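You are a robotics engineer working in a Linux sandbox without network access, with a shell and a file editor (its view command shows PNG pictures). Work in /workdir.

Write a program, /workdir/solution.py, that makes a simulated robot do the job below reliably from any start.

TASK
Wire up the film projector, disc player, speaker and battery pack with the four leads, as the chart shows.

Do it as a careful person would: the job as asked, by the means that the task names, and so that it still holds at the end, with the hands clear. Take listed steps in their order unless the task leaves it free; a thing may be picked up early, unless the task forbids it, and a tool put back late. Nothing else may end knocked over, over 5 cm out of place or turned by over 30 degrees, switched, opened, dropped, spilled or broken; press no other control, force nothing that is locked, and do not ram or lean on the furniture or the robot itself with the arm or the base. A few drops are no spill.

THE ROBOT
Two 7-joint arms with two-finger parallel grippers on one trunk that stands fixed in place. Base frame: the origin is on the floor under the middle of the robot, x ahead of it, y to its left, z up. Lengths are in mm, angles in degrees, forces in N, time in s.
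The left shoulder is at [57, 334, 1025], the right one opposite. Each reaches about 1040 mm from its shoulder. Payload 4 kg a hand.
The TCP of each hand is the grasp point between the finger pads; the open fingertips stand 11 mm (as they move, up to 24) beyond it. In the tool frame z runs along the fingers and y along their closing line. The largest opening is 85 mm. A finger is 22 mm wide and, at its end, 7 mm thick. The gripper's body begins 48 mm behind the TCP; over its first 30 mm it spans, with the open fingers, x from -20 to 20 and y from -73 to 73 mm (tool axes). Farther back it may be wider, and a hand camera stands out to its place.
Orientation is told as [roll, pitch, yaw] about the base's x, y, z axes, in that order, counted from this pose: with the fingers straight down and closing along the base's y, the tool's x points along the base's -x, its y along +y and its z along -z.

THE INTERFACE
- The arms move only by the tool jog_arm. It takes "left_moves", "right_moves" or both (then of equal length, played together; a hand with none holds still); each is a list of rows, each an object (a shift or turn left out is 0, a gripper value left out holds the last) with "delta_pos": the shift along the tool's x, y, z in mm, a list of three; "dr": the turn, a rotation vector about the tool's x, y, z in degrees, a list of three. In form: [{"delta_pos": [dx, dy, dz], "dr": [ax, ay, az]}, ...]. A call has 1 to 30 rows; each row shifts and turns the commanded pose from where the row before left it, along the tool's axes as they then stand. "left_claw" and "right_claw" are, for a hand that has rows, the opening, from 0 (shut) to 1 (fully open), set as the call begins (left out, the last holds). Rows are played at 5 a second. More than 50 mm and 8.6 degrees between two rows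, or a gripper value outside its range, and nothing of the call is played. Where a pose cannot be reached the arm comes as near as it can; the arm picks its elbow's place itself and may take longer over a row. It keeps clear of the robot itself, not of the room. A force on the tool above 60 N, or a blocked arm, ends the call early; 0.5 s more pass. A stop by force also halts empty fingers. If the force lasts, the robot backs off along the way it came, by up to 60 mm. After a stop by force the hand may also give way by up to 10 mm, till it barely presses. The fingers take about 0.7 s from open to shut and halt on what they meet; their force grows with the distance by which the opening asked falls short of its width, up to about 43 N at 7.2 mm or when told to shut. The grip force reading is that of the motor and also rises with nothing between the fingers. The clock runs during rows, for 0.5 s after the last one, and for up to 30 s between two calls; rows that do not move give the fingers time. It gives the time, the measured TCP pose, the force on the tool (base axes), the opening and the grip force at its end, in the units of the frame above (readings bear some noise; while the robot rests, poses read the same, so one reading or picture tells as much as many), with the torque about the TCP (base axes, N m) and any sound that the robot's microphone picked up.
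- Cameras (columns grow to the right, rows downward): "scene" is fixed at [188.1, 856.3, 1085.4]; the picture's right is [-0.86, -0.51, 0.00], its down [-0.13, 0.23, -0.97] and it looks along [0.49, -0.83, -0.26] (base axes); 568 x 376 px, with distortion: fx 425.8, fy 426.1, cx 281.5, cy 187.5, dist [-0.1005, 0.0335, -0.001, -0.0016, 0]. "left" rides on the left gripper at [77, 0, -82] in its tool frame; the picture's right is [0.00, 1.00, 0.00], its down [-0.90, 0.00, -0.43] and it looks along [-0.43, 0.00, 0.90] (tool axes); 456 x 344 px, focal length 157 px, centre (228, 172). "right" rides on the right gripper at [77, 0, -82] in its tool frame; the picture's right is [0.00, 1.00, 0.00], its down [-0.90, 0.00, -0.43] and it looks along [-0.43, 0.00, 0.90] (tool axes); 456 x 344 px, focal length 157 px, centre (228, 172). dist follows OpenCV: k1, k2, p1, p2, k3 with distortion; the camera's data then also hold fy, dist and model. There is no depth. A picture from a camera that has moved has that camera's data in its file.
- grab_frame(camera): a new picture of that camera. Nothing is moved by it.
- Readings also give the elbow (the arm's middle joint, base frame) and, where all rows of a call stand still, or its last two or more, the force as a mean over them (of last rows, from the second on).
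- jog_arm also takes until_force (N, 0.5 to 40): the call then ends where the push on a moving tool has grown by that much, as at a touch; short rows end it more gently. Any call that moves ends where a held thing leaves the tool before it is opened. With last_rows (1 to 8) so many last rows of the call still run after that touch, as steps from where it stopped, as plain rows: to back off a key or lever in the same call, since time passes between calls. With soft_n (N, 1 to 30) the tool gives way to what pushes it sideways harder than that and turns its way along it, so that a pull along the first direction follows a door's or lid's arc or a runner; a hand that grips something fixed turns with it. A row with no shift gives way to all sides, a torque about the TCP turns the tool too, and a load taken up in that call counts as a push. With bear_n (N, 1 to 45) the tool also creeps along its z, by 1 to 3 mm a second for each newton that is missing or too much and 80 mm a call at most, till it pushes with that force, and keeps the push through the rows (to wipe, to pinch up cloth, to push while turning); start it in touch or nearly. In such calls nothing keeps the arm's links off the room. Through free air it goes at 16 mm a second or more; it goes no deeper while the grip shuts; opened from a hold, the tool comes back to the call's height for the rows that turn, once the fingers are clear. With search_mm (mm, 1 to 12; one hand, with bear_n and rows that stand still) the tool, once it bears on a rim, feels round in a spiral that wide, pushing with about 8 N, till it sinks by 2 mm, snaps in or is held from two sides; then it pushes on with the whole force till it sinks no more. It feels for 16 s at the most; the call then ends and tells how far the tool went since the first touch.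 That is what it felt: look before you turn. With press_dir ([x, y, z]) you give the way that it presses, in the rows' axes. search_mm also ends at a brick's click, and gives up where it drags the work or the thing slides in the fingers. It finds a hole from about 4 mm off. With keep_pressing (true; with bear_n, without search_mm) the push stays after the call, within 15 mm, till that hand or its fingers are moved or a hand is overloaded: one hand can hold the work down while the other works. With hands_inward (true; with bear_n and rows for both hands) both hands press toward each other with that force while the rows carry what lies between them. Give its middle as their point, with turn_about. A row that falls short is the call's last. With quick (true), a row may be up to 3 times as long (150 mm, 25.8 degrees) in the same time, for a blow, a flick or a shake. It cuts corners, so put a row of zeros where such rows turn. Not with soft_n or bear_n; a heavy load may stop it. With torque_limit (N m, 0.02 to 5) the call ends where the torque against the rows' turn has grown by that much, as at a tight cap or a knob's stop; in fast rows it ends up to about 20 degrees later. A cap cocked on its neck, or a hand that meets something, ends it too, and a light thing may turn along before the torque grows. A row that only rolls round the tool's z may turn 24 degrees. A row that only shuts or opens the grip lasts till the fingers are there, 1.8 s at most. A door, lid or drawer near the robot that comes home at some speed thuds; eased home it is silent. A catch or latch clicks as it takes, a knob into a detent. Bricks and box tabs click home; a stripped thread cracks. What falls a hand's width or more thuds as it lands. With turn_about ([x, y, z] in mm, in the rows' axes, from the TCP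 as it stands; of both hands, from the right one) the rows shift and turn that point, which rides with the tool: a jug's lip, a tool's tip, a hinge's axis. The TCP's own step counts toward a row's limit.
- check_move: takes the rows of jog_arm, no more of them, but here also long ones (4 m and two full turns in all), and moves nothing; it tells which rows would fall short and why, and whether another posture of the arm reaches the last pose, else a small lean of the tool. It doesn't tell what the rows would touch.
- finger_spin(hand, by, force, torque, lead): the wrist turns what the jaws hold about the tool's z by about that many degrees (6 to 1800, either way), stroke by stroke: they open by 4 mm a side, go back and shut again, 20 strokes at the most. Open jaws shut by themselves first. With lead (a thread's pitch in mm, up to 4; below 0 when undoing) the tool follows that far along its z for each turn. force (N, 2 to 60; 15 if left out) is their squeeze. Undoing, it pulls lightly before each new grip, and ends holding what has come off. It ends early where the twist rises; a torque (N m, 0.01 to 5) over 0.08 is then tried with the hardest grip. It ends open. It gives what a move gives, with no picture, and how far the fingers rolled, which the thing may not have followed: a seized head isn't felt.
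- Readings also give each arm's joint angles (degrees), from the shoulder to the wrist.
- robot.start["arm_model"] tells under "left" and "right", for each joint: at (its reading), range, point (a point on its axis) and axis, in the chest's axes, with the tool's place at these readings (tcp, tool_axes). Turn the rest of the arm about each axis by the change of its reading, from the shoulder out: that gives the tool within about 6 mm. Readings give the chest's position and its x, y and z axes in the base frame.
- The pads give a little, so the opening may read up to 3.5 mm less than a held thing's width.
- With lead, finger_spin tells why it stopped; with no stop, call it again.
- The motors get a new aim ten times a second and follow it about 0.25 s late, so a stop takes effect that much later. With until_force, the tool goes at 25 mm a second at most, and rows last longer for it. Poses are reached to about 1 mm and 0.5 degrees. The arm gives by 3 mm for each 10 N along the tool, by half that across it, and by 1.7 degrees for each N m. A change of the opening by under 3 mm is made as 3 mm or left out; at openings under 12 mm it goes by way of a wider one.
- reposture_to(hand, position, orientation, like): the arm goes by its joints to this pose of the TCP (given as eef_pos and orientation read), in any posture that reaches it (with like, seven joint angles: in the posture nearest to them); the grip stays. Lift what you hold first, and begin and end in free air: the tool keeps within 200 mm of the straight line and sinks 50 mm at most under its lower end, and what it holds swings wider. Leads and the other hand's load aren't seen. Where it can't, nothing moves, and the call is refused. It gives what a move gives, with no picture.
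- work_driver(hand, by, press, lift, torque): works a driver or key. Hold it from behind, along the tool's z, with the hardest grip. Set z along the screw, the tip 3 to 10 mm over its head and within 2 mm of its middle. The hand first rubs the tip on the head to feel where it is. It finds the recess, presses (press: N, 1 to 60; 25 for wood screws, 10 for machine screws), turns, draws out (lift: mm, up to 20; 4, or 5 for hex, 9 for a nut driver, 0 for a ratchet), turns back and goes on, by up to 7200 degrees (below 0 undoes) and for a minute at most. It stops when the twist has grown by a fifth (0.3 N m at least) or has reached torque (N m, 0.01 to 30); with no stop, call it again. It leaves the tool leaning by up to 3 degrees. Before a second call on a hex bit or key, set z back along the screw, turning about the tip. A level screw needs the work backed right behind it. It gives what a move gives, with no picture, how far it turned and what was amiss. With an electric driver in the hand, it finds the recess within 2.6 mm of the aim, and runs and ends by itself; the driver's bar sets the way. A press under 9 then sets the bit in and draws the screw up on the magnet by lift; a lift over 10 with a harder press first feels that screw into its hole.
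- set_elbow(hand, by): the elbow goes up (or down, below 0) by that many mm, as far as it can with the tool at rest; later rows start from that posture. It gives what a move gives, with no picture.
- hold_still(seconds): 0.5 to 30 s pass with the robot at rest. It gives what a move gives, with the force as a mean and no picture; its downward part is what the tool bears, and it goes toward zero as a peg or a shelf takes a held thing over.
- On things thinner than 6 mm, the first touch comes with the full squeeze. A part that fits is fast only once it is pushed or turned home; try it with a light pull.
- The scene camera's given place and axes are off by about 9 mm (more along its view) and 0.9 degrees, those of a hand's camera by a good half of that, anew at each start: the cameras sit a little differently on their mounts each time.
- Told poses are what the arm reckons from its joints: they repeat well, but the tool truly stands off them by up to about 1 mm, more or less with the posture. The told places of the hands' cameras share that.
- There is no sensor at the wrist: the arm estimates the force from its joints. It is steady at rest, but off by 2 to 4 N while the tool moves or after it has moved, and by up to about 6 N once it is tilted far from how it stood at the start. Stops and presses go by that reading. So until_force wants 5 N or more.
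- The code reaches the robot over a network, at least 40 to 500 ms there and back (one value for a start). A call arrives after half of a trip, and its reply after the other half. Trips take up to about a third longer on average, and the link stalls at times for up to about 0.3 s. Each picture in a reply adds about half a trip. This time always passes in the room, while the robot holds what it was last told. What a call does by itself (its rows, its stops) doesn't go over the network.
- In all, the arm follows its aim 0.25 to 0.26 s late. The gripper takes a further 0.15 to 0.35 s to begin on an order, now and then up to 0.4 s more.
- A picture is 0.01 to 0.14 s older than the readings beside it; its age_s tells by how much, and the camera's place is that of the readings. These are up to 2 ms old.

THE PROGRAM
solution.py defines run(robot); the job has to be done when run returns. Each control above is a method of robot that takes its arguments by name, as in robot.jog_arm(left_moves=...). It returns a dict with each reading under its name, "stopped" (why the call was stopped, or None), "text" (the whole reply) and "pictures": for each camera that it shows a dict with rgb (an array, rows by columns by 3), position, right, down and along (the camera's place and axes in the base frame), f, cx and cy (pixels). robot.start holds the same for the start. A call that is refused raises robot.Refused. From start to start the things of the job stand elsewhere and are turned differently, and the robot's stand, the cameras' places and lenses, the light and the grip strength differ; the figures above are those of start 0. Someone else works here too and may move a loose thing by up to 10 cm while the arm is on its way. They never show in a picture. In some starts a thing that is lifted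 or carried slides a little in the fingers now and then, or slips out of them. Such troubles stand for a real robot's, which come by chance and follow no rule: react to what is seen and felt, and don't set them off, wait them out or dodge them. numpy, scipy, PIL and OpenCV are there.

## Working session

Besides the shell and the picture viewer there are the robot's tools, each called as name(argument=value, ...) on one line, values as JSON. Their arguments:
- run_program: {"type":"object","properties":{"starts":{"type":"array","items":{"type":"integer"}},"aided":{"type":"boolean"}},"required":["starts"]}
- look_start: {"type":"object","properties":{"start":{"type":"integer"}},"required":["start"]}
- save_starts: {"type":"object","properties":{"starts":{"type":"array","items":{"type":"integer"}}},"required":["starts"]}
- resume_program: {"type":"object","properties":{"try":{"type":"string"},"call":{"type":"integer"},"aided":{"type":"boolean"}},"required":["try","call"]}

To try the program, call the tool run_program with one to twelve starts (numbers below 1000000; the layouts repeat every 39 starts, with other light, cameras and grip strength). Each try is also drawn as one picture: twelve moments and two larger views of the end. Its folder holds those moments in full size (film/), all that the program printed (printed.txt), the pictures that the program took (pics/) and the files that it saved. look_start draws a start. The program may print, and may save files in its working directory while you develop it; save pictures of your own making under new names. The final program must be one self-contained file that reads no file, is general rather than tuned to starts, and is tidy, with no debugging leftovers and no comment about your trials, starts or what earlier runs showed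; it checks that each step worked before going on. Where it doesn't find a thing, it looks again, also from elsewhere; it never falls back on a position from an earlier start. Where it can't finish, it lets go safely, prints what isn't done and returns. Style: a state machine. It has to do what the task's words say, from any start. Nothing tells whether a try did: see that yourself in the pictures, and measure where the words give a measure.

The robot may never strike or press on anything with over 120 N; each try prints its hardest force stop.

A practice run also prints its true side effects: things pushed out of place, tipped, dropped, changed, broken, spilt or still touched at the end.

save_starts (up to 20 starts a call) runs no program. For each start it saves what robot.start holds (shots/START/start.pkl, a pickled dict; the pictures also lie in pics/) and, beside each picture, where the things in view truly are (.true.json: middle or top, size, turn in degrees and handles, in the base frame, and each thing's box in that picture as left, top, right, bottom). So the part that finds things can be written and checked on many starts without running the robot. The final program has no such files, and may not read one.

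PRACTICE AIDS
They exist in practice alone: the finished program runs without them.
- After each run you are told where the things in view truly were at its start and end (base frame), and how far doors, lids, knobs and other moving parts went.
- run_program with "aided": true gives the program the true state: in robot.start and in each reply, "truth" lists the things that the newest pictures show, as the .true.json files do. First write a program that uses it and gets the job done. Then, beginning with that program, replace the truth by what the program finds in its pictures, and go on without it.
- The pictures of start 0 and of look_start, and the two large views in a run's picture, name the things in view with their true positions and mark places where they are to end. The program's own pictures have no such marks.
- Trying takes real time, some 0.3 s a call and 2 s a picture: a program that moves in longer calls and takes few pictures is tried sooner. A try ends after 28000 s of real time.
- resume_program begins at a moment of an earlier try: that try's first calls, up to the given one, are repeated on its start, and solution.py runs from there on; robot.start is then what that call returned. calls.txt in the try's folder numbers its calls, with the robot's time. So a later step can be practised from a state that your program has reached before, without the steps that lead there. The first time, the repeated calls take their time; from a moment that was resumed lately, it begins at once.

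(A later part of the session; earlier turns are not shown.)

View /workdir/tmp/m.png

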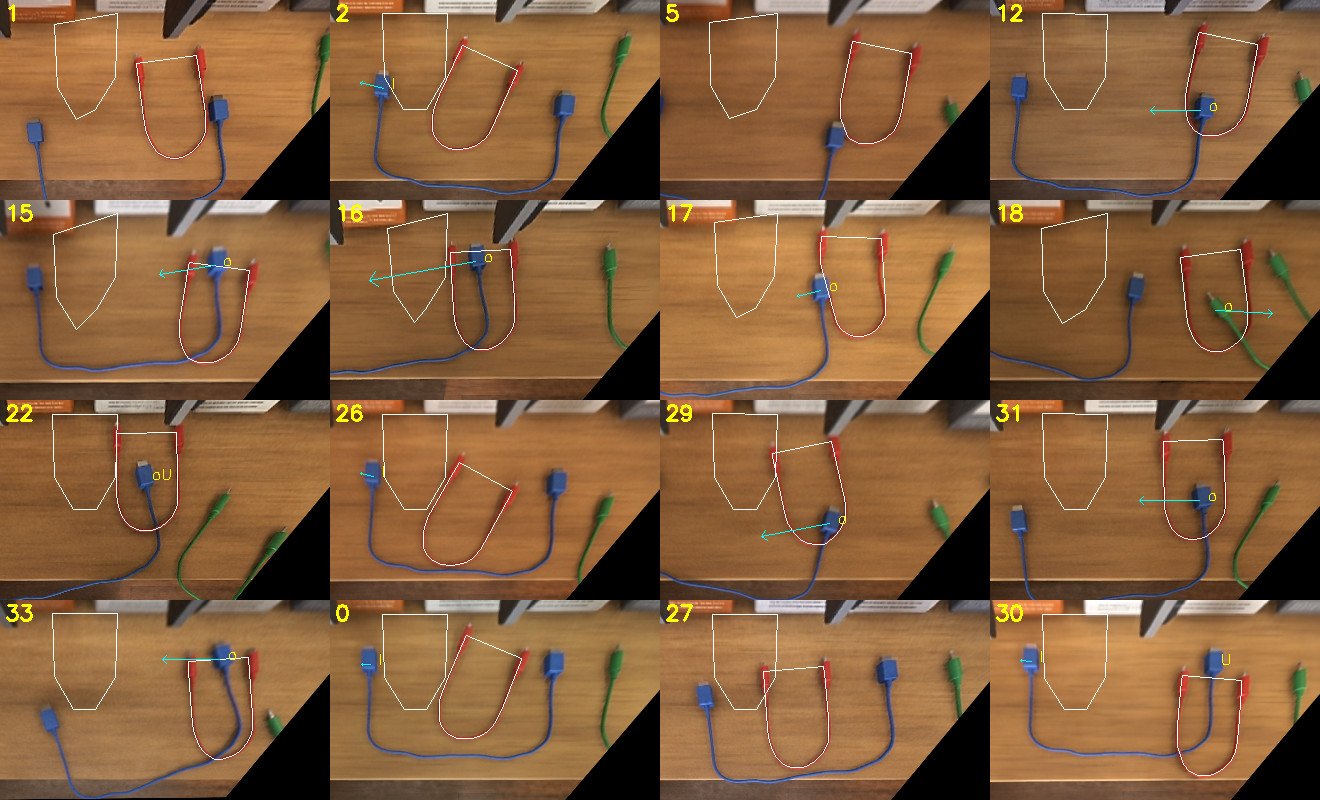

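```bash
cd /workdir && wc -l src/*.py dev.py && cat src/07_job.py
```

```text
  242 src/01_head.py
   59 src/02_view.py
  199 src/03_devices.py
  269 src/04_plugs.py
  160 src/05_arm.py
  187 src/06_grasp.py
  727 src/07_job.py
   91 dev.py
 1934 total
# ---------------------------------------------------------------------------------------------
# The job
# ---------------------------------------------------------------------------------------------


class State(enum.Enum):
    SURVEY = enum.auto()         # find the devices
    CALIBRATE = enum.auto()      # find how the cameras sit on the hands
    CHOOSE = enum.auto()         # find the next plug
    CLEAR = enum.auto()          # find one that is in the way of other leads
    APPROACH = enum.auto()       # look at it closely and plan the grasp
    GRIP = enum.auto()
    SIGHT = enum.auto()          # carry it to its socket and line it up
    PUSH = enum.auto()
    RELEASE = enum.auto()
    LAY_DOWN = enum.auto()       # put it where it can be taken well
    RECOVER = enum.auto()        # come free after a hand or a cord has caught on something
    INSPECT = enum.auto()        # look whether each plug sits in its socket
    RESEAT = enum.auto()         # press home one that may not be fast
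    FINISH = enum.auto()
    DONE = enum.auto()


class Snag(Exception):
    """A move was stopped on its way."""


@dataclass
class Errand:
    """One plug on its way to one socket."""
    plug: Plug
    socket: Socket
    arm: Arm = None
    is_in_way: bool = False      # whether the plug is only to be moved aside for now
    spot: np.ndarray = None      # where it is laid if it doesn't go to its socket
    grasp: Grasp = None
    taken_at: Pose = None        # the hand's pose at the grip
    held: Pose = None            # the plug in the tool frame
    picture: HoldPicture = None  # taken just after the grip
    offset: tuple = (0.0, 0.0)   # where the next push aims: to the left of and above the socket's middle
    misses: int = 0              # pushes that were off the socket's hole


class Job:
    LEAD_ORDER = ("red", "green", "white", "blue")   # the long lead comes to lie over the short ones
    MOST_ERRANDS = 50
    MOST_SNAGS = 10
    SNAG_FORCE = 14.0
    CARRY_HEIGHT = 62.0
    MOST_MISSES = 4                                  # with one grip
    OFFSETS = ((0, -1.6), (0, 1.6), (1.8, 0), (-1.8, 0), (0, -3.2))      # tried in turn after misses
    ROCKING = (0.5, 1, 0.5, 0, -0.5, -1, -0.5, 0)    # heights that a plug which goes hard is taken through

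    def __init__(self, robot):
        self.robot = robot
        self.left, self.right = Arm(robot, "left"), Arm(robot, "right")
        self.bench = Bench()
        self.errand = None
        self.errands = self.snags = 0
        self.setbacks = collections.Counter()        # by socket
        self.clearings = collections.Counter()       # by socket: how often its plug was to be moved aside
        self.cleared = set()                         # the leads whose way is free
        self.last_seen = {}                          # by lead: the y of its loose plugs
        self.duds = []                               # what looked like plugs from afar, but not from near
        self.failed_grips = []                       # the purpose and the place of each, since the last good one
        self.offsets = {socket: itertools.cycle(self.OFFSETS) for socket in SOCKETS}
        self.latched = set()                         # the sockets whose plug was heard to snap home
        self.strained = set()                        # those of them whose plug may have been pulled out since
        self.reseats = collections.Counter()         # by socket, since a loose plug was last taken

    def run(self):
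        state = State.SURVEY
        while state is not State.DONE:
            try:
                state = getattr(self, state.name.lower())()
            except Snag:
                state = State.RECOVER
            except self.robot.Refused as refusal:
                print(f"A call was refused: {refusal}")
                state = State.DONE if state is State.FINISH else State.FINISH
            if "pop" in self.left.sounds + self.right.sounds:
                self.strained |= self.latched
            self.left.sounds = self.right.sounds = ""

    # ----- getting about

    def other(self, arm):
        return self.right if arm is self.left else self.left

    def arms_for(self, y):
        """Both arms, the one that is better placed for work at y first."""
        return (self.left, self.right) if y > 0 else (self.right, self.left)

    def way(self, arm, start, goal):
        """Goals that lead from start to goal round the devices."""
        least = min(8.0, self.bench.room(start, arm.opening) - 1, self.bench.room(goal, arm.opening) - 1)
        for back, up in ((0, 0), (0, 50), (50, 30), (50, 100), (110, 60), (0, 200), (110, 200)):
            shift = np.array([-back, 0, up])
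            goals = [arm.within_reach(pose.plus(shift)) for pose in (start, goal) if back or up] + [goal]
            poses = [pose for a, b in itertools.pairwise([start, *goals]) for pose in arm.line(a, b, 15, 10)]
            if all(self.bench.room(pose, arm.opening) > least for pose in poses):
                break
        return goals

    @property
    def is_holding(self):
        return bool(self.errand and self.errand.grasp and self.errand.held)

    def go(self, arm, *goals, **options):
        """Moves a hand; with a plug in it slowly, so that it stops where something holds it back."""
        if self.is_holding:
            options.update(step=25, until_force=self.SNAG_FORCE)
        there = arm.move(*goals, **options)
        if arm.reading["stopped"]:
            raise Snag
        return there

    def travel(self, arm, goal, **options):
        other = self.other(arm)
        if arm.side * (goal.origin[1] - other.aim.origin[1]) < 400:
            self.park(other)
        return self.go(arm, *self.way(arm, arm.aim, arm.within_reach(goal)), **options)

    def park(self, arm):
        goal = hand_pose(420, arm.side * 560, arm.table + 250)
        if np.linalg.norm(arm.aim.origin - goal.origin) > 10:
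            arm.move(*self.way(arm, arm.aim, goal), step=48)

    def look_from(self, arm, hand, **options):
        self.travel(arm, hand, **options)
        return arm.look()

    def look_down(self, arm, x, y, heights):
        """Looks at a place from as steeply above as the devices and the arm's length allow."""
        stands = [(up, ahead) for up in heights for ahead in (40, 15, -10)] + [(heights[-1], -40), (heights[-1], -80)]
        for (up, ahead), lean in itertools.product(stands, (0, 12, 24)):
            hand = hand_pose(x + ahead + 0.8 * lean, y, arm.table + up + lean, 0, lean)
            if arm.is_near(hand) and self.bench.room(hand, 40) > 12:
                break
        return self.look_from(arm, hand, opening=40)

    def facing(self, arm, device, back, left, up, yaw, lean):
        """A hand that looks at a point of a device's face from that far back, and clear of the others."""
        face = self.bench.face(device, arm)
        hand = hand_pose(*face.outer((0, left, up)), yaw, lean).plus(euler(0, 0, yaw) @ (-back, 0, 0))
        while self.bench.room(hand, arm.opening) < 20:
            hand = hand.plus((-10, 0, 0))
        return hand

    # ----- the devices

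    def survey(self):
        first_look = {self.left: (BATTERY, PLAYER), self.right: (SPEAKER, PROJECTOR)}
        for attempt, (x, y, z, lean) in enumerate(((500, 270, 930, 28), (490, 150, 920, 32), (490, 390, 920, 32),
                                                   (490, 0, 950, 28), (430, 270, 980, 25))):
            for arm in (self.left, self.right):
                missing = [d for d in (DEVICES if attempt else first_look[arm]) if d not in self.bench.faces]
                if missing:
                    view = self.look_from(arm, hand_pose(x, arm.side * y, z, 0, lean))
                    self.spot_devices(view, missing)
                    self.confirm_devices(arm, [d for d in missing if d in self.bench.faces])
            if len(self.bench.faces) == len(DEVICES):
                return State.CALIBRATE
        print("Not found:", ", ".join(d.name for d in DEVICES if d not in self.bench.faces))
        return State.FINISH

    def spot_devices(self, view, devices):
        for device in devices:
            y = view.camera.origin[1]
            places = grid(span(590, 850, 7), span(y - 420, y + 420, 5), (TABLE_GUESS,), (-4, 4))
            for known, face in self.bench.faces.items():
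                beside = abs(places[:, 1] - face.origin[1]) > (known.width + device.width) / 2
                places = places[beside & (abs(places[:, 0] - face.origin[0]) < 120)]
            if len(places):
                face, score = search_face(view, device, places)
                if score > 0.6:
                    self.bench.faces[device] = face

    def confirm_devices(self, arm, devices):
        """Forgets those whose sockets don't show from near."""
        for device in devices:
            if not self.locate(arm, device, least=max(1, len(device.sockets) - 1)):
                del self.bench.faces[device]

    def spot_again(self, device):
        """Looks from afar whether a device has been moved."""
        arm = self.arms_for(self.bench.faces[device].origin[1])[0]
        face = self.bench.face(device, arm)
        view = self.look_from(arm, self.facing(arm, device, 200, 0, 180, 0, 28))
        shifts = grid(span(-110, 110, 6), span(-110, 110, 5), (0,), span(-24, 24, 8))
        found, score = search_face(view, device, shifts + (*face.origin, 0))
        if score > 0.6 and np.linalg.norm(found.origin - face.origin) > 15:
            self.bench.faces[device] = found

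    def locate(self, arm, device, least=1):
        """Measures a device anew by its strip and by at least so many empty sockets, from elsewhere if need be."""
        sockets = self.bench.empty(device)
        middle = np.mean([socket.offset for socket in sockets] or [0])
        for back, left, up, yaw in ((100, 0, 115, 0), (90, 45, 100, 15), (90, -45, 100, -15)):
            view = self.look_from(arm, self.facing(arm, device, back, middle + left, up, yaw, 35))
            face = self.bench.face(device, arm)
            for reach in (0, 110):
                if reach:
                    shifts = grid(span(-reach, reach, 6), span(-reach, reach, 5), (0,), (-8, 0, 8))
                    face, _ = search_face(view, device, shifts + (*face.origin, 0))
                found, seen = refine_face(view, device, sockets, face, reach=22)
                pattern, likeness = search_face(view, device, np.array([[*found.origin, found.yaw]]))
                if len(seen) >= least and likeness > 0.5 and (seen or np.linalg.norm(pattern.origin - found.origin) < 6):
                    self.bench.faces[device] = found
                    return True
        return False

    def calibrate(self):
        stands = ((90, 120, 0, 35), (75, 90, -25, 30), (75, 90, 25, 30), (60, 110, 0, 45), (60, 62, 0, 10), (45, 56, 0, 20))
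        for arm, device, lefts in ((self.right, PROJECTOR, (0, -125, 60)), (self.left, BATTERY, (0, 120, -110))):
            sightings, seams, error = [], [], np.inf
            for left, (back, up, yaw, lean) in itertools.product(lefts, stands):
                view = self.look_from(arm, self.facing(arm, device, back, left, up, yaw, lean))
                for near in DEVICES:
                    face = self.bench.face(near, arm)
                    if abs(face.origin[1] - view.hand.origin[1]) < near.width / 2 + 130:
                        holes = find_holes(view, self.bench.empty(near), face, reach=22 if error > 1.5 else 12)
                        sightings += [(view, socket, pixel) for socket, pixel in holes.items()]
                if error < 1.5 and not seams:
                    seams = self.look_at_seam(arm)
                if len(sightings) > 3:
                    arm.mount, arm.table, faces, error = calibrate(sightings, seams, self.bench.faces)
                    counts = collections.Counter(socket.device for _, socket, _ in sightings)
                    self.bench.faces.update({d: face for d, face in faces.items() if counts[d] > 3})
                if error < 0.4 and seams:
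                    break
            if error > 1.5:
                print(f"The {arm.name} camera could not be calibrated.")
                return State.FINISH
        return State.CHOOSE

    @staticmethod
    def look_at_seam(arm):
        arm.set_opening(0)
        view = arm.look()
        arm.set_opening(FULL_OPENING)
        pixel = find_seam(view)
        return [] if pixel is None else [(view, pixel)]

    # ----- from the table into the fingers

    def open_sockets(self, colour=None):
        return [socket for socket in CHART.get(colour, WIRED) if socket not in self.bench.filled]

    def rank(self, socket):
        """What keeps failing waits."""
        return self.setbacks[socket] // 3, self.LEAD_ORDER.index(socket.kind.colour)

    def open_leads(self):
        """The leads that have a loose plug, in the order of their turns."""
        return list({socket.kind.colour: None for socket in sorted(self.open_sockets(), key=self.rank)})

    def choose(self):
        self.errand = None
        if not self.open_sockets():
            return State.INSPECT
        self.errands += 1
        if self.errands > self.MOST_ERRANDS:
            return State.FINISH
        colour, *later = self.open_leads()
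        if later and colour not in self.cleared:
            return State.CLEAR
        errands = self.errands_for(colour, self.search(colour))
        if not errands:
            print(f"No loose {colour} plug is in sight.")
            self.setbacks.update(self.open_sockets(colour) * (1 if self.duds else 3))
            self.duds = []
            return State.INSPECT
        self.errand = min(errands, key=lambda errand: self.rank(errand.socket))
        return State.APPROACH

    def clear(self):
        """Finds a plug that a lead which comes before it would drag along, or hang over.

        One that lies under such a lead stays, for lifting it would twist the two together.
        """
        courses, loops = [], []
        for colour in self.open_leads():
            errands = self.errands_for(colour, self.search(colour))
            for errand in errands:
                plug = errand.plug
                on_lead = any(outline_distance(plug.middle, course) < plug.kind.width / 2 + 3 for course in courses)
                in_loop = any(outline_distance(point, loop) < 22 for loop in loops for point in (plug.middle, plug.pose.origin))
                if (on_lead or in_loop) and self.clearings[errand.socket] < 2 and not plug.seen_in.is_under(plug):
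                    mate = next((other for other in errands if other is not errand), None)
                    return self.move_aside(errand, mate if on_lead else None, courses + loops)
            if errands:
                courses.append(np.vstack([errand.plug.seen_in.course(errand.plug, 160) for errand in errands]))
< truncated lines 304-444 >
...h} mm")
        errand.taken_at = hand
        errand.held = hand.plus(arm.pose.origin - hand.origin).inverse() @ errand.plug.pose
        self.duds = []
        self.reseats.clear()
        if footing.purpose is Purpose.PLUG_IN:
            self.note_hold()
        arm.move(hand.plus(8 * UP), step=8)
        if footing.purpose is not Purpose.TUG:
            self.go(arm, hand.plus(self.CARRY_HEIGHT * UP))
        return State.SIGHT if footing.purpose is Purpose.PLUG_IN else State.LAY_DOWN

    def note_hold(self):
        """Notes how the plug lies in the fingers, which have centred it and lined it up."""
        errand, hand = self.errand, self.errand.arm.pose
        ahead = np.cross(hand.axes[:, 1], UP)
        origin = hand.outer(hand.inner(errand.plug.pose.origin) * (1, 0, 1))
        errand.held = hand.inverse() @ Pose(origin, np.stack([ahead, hand.axes[:, 1], np.cross(ahead, hand.axes[:, 1])], 1))
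        errand.picture = self.hold_picture()

    def hold_picture(self):
        arm = self.errand.arm
        return HoldPicture(self.bench.leads_in(arm.look(), arm), Plug(self.errand.plug.kind, arm.pose @ self.errand.held))

    def still_holds(self):
        footing, opening = self.errand.grasp.footing, self.errand.arm.opening
        return 1.5 < opening < footing.width if footing.purpose is Purpose.TUG else abs(opening - footing.width) < 1.8

    # ----- from the fingers into the socket

    def holding(self, gap, left=0.0, up=0.0, pitch=0.0):
        """The hand's pose with the pin's end that far before its socket."""
        errand = self.errand
        pose = self.bench.seat(errand.socket, errand.arm).moved(-gap - errand.plug.kind.pin, left, up)
        return pose.turned((0, pitch, 0)) @ errand.held.inverse()

    def sight(self):
        errand, arm, socket = self.errand, self.errand.arm, self.errand.socket
        aside = np.copysign(46 + 1.4 * socket.kind.width, self.bench.seat(socket, arm).inner(arm.pose.origin)[1])
        self.travel(arm, self.holding(66, aside, 20, pitch=20))
        self.failed_grips = []
        if not self.still_holds():
            return self.dropped()
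        if abs(errand.picture.slides(self.hold_picture())).max() > (2.5 if errand.misses else 4.5):
            print(f"{socket}: the plug has slid in the fingers")
            return State.LAY_DOWN
        if not (self.sees_socket(self.holding(50, aside, 34, pitch=-5), 26, 3.0) or self.locate(arm, socket.device)):
            print(f"{socket}: the socket doesn't show")
            return State.LAY_DOWN
        self.sees_socket(self.holding(16), 5, 2.5)
        return State.PUSH if self.still_holds() else self.dropped()

    def sees_socket(self, hand, reach, border):
        """Looks from there for the errand's socket, and notes where its device stands."""
        arm, socket = self.errand.arm, self.errand.socket
        view = self.look_from(arm, hand)
        face, seen = refine_face(view, socket.device, self.bench.empty(socket.device),
                                 self.bench.face(socket.device, arm), reach, border)
        if socket in seen:
            self.bench.faces[socket.device] = face
        return socket in seen

    def let_go(self):
        self.errand.arm.set_opening(self.errand.grasp.footing.width + 12)
        self.errand.held = None

    def dropped(self):
        arm = self.errand.arm
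        self.last_seen[self.errand.plug.kind.colour] = arm.pose.origin[1]
        self.let_go()
        arm.move(arm.aim.plus((-10, 0, 30)))
        return self.set_back("the plug has slipped out of the fingers")

    def push(self):
        errand, arm = self.errand, self.errand.arm
        start = self.holding(2.5, *errand.offset)
        arm.move(start, step=8)
        arm.settle(start)
        depth, _ = self.press(start, rock=1.7, most_force=23, most_depth=errand.plug.kind.pin + 40)
        if errand.socket in self.latched or depth > 4:
            return State.RELEASE
        print(f"{errand.socket}: the plug has missed the hole")
        arm.move(self.holding(14), step=6)
        if not self.still_holds():
            return self.dropped()
        errand.misses += 1
        errand.offset = next(self.offsets[errand.socket])
        return State.SIGHT if errand.misses < self.MOST_MISSES else State.LAY_DOWN

    def depth(self):
        """How far the held plug's pin is in its socket."""
        errand, arm = self.errand, self.errand.arm
        return self.bench.seat(errand.socket, arm).inner(arm.pose.outer(errand.held.origin))[0] + errand.plug.kind.pin

    def press(self, start, rock, most_force, most_depth):
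        """Pushes the plug on from start until it snaps home. Gives how deep it went and the hardest push.

        Once it is in the hole and goes hard it is rocked up and down, so that it can't stay cocked.
        """
        errand, arm = self.errand, self.errand.arm
        ahead = self.bench.seat(errand.socket, arm).axes[:, 0]
        lifts = itertools.cycle(rock * np.array(self.ROCKING))
        arm.sounds, steps, line, spare = arm.sounds.replace("snap", ""), [], start, len(self.ROCKING)
        while spare and len(steps) < 50 and "snap" not in arm.sounds:
            depth, push = self.depth(), -arm.force @ ahead
            on_rim = depth < 2.5 and any(depth - then < 0.5 and push - before > 12 for then, before in steps)
            steps.append((depth, push))
            if on_rim or depth > most_depth or np.linalg.norm(arm.force + push * ahead) > 22:
                break
            advance = 3.0
            if depth > 2.5 and push > 12:
                line, advance = start.plus(next(lifts) * UP), 1.5
            if max(push, 1.1 * (arm.aim.origin - arm.pose.origin) @ ahead) > most_force:
                advance, spare = 0.0, spare - 1
            if not self.steer(line, advance, sag=0.2 * advance * (push > 4)):
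                break
        arm.play(arm.route([arm.pose], step=8))                              # takes the load off the arm
        if "snap" in arm.sounds:
            self.latched.add(errand.socket)
            self.strained.discard(errand.socket)
        return self.depth(), max(push for _, push in steps)

    def steer(self, line, advance, sag):
        """Sets the arm's aim ahead, and takes out what the yielding arm lets the plug stray from its line."""
        arm, front = self.errand.arm, self.errand.held.origin
        axes = self.bench.seat(self.errand.socket, arm).axes
        for step in ((advance, 0, sag), (0, 0, 0)):
            stray = (arm.pose.outer(front) - line.outer(front) - 0.2 * arm.force) @ axes * (0, 1, 1)
            if "snap" not in arm.sounds and (any(step) or abs(stray).max() > 0.6):
                aim = arm.aim.plus(axes @ (step - 0.75 * stray))
                straight = aim.turned(0.4 * arm.pose.turn_to(line))
                if not arm.play([straight.plus(aim.outer(front) - straight.outer(front))] * 2):
                    return False
        return True

    def release(self):
        errand, arm, device = self.errand, self.errand.arm, self.errand.socket.device
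        given = self.depth() - errand.plug.kind.pin                          # by a device that has slid back
        if given > 1.5 and errand.socket in self.latched:
            self.bench.faces[device] = self.bench.faces[device].moved(given)
        axes = self.bench.faces[device].axes
        self.let_go()
        arm.move(arm.aim.plus(axes @ (-4, 0, 25)), arm.aim.plus(axes @ (-20, 0, 60)), step=30)
        self.bench.filled.add(errand.socket)
        if errand.socket not in self.latched:
            print(f"{errand.socket}: the plug hasn't snapped home")
            self.errand = Errand(None, errand.socket, arm)
            return State.RESEAT
        print(f"{errand.socket}: plugged in")
        return State.CHOOSE

    def lay_down(self):
        errand, arm, footing = self.errand, self.errand.arm, self.errand.grasp.footing
        if footing.purpose is Purpose.TUG:
            hand = errand.taken_at.plus(footing.pull(errand.plug, errand.spot))
            self.go(arm, hand.plus(8 * UP))
        else:
            if footing.purpose is Purpose.PLUG_IN:
                held = Plug(errand.plug.kind, arm.pose @ errand.held, seen_in=self.bench.leads_in(arm.look(), arm))
                errand.spot = self.spot_on_way(held)
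            hand = errand.grasp.laid(errand.plug, errand.spot, arm) @ errand.held.inverse()
            tips = hand.outer(grid((-FINGER_HALF, FINGER_HALF), (0,), (finger_reach(footing.width),)))
            hand = hand.plus(max(1.0, arm.table + 2.0 - tips[:, 2].min()) * UP)
            while self.bench.room(hand, footing.width + 12) < 6:
                hand = hand.plus((-8, 0, 0))
            if not self.travel(arm, hand.plus(self.CARRY_HEIGHT * UP)):
                raise Snag
        self.put_down(hand)
        self.failed_grips = []
        self.last_seen[errand.plug.kind.colour] += (errand.spot[1] - errand.plug.middle[1]) / 2
        if errand.is_in_way:
            print(f"{errand.socket}: the plug is moved out of the other leads' way")
            return State.CHOOSE
        return self.set_back("the plug is laid down to be taken anew")

    def put_down(self, hand):
        """Lowers the hand to that pose, lets go and rises."""
        arm = self.errand.arm
        arm.move(hand.plus(8 * UP), hand, step=8, until_force=8)
        self.let_go()
        arm.move(arm.aim.plus(self.CARRY_HEIGHT * UP), step=30)

    def put_back(self):
        """Lays the held plug where it was taken from."""
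        arm, hand = self.errand.arm, self.errand.taken_at
        height = np.clip(arm.pose.origin[2] - hand.origin[2], 8, self.CARRY_HEIGHT)
        arm.move(*self.way(arm, arm.aim, hand.plus(height * UP)), step=25, until_force=self.SNAG_FORCE + 6)
        self.put_down(arm.aim.plus((hand.origin[2] + 2 - arm.aim.origin[2]) * UP))

    def recover(self):
        self.snags += 1
        if self.snags > self.MOST_SNAGS:
            return State.FINISH
        if self.is_holding and not self.still_holds():
            return self.dropped()
        if self.is_holding:
            self.put_back()
        if self.errand:
            self.set_back("the hand or the cord has caught on something")
        self.errand = None
        for arm in (self.left, self.right):
            arm.move(arm.aim.plus((min(0.0, 470 - arm.aim.origin[0]), 0, max(0.0, arm.table + 180 - arm.aim.origin[2]))))
        if not self.errands:
            return State.SURVEY
        for device in DEVICES:
            self.spot_again(device)
        return State.INSPECT

    # ----- the end

    def inspect(self):
        for device in sorted(DEVICES, key=lambda device: self.bench.faces[device].origin[1]):
            arm = self.arms_for(self.bench.faces[device].origin[1])[0]
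            self.locate(arm, device, least=0)
            for socket in (socket for socket in WIRED if socket.device is device):
                plug = self.seated_plug(arm, socket)
                if socket in self.latched:
                    doubtful = socket in self.strained or \
                        not (self.is_home(plug, self.bench.seat(socket, arm)) or self.reseats[socket])
                else:
                    doubtful = (plug or socket in self.bench.filled) and self.reseats[socket] < 3
                if doubtful:
                    self.errand = Errand(None, socket, arm)
                    return State.RESEAT
        return State.CHOOSE if self.open_sockets() else State.FINISH

    def seated_plug(self, arm, socket):
        """The plug that shows in the socket from above, or None."""
        expected = Plug(socket.kind, self.bench.seat(socket, arm))
        view = self.look_down(arm, *expected.middle[:2], (150,))
        plug = fit_plug(self.bench.leads_in(view, arm, with_plugs=False), expected, (10, 2, 2))
        along, aside, _ = expected.pose.inner(plug.pose.origin)
        in_line = abs(aside) < 8 and abs(wrap(plug.pose.yaw - expected.pose.yaw)) < 30
        return plug if plug.score > 0.55 and in_line and -socket.kind.pin - 5 < along < 12 else None

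    @staticmethod
    def is_home(plug, seat):
        return plug and seat.inner(plug.pose.origin)[0] > -4.5 and abs(wrap(plug.pose.yaw - seat.yaw)) < 7

    def reseat(self):
        """Takes a plug that is in its socket by its sleeve, where the fingers can't slip, and presses it home."""
        errand, arm, socket = self.errand, self.errand.arm, self.errand.socket
        self.reseats[socket] += 1
        self.strained.discard(socket)
        self.bench.filled.add(socket)
        self.locate(arm, socket.device, least=0)
        seat = self.bench.seat(socket, arm)
        errand.plug = self.seated_plug(arm, socket) or Plug(socket.kind, seat.moved(-3))
        self.bench.filled.remove(socket)
        straight = seat.moved(min(0.0, seat.inner(errand.plug.pose.origin)[0]))
        held = next((held for held in sleeve_grips(socket.kind, arm.side)
                     if has_room_for_sleeve(straight @ held.inverse(), self.bench)
                     and arm.can_reach([straight @ held.inverse()])), None)
        if held is None:
            self.bench.filled.add(socket)
            return self.set_back("there is no room to press the plug home")
        start = straight @ held.inverse()
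        hand = start.plus(errand.plug.sleeve - Plug(socket.kind, straight).sleeve)
        self.travel(arm, hand.moved(z=-45), opening=SLEEVE_OPENING)
        arm.move(hand, step=10, until_force=14)
        arm.set_opening(0)
        is_in = arm.opening > CORD + 0.6
        if is_in:
            errand.held = held
            start = start.plus(1.2 * (socket not in self.latched) * UP)      # a plug that isn't fast hangs down
            arm.move(start, step=4)
            _, push = self.press(start, rock=2.8, most_force=36, most_depth=self.depth() + 24)
            is_in = "snap" in arm.sounds or push > 8
        arm.set_opening(SLEEVE_OPENING)
        arm.move(arm.aim.moved(z=-55), step=20)
        if not is_in:
            self.latched.discard(socket)
            return self.set_back("the plug isn't in the socket")
        self.bench.filled.add(socket)
        print(f"{socket}: pressed home" if socket in self.latched else f"{socket}: the plug still hasn't snapped home")
        return State.CHOOSE

    def finish(self):
        if self.is_holding:
            self.put_back()
        for arm in (self.left, self.right):
            if arm.opening < SLEEVE_OPENING - 5:
                arm.set_opening(SLEEVE_OPENING)
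            self.park(arm)
        for socket in WIRED:
            if socket not in self.latched:
                print(f"Not done: {socket}", "holds a plug that may not be fast" if socket in self.bench.filled else "is empty")
        if self.latched == set(WIRED):
            print("All four leads are plugged in.")
        return State.DONE


def run(robot):
    Job(robot).run()
```

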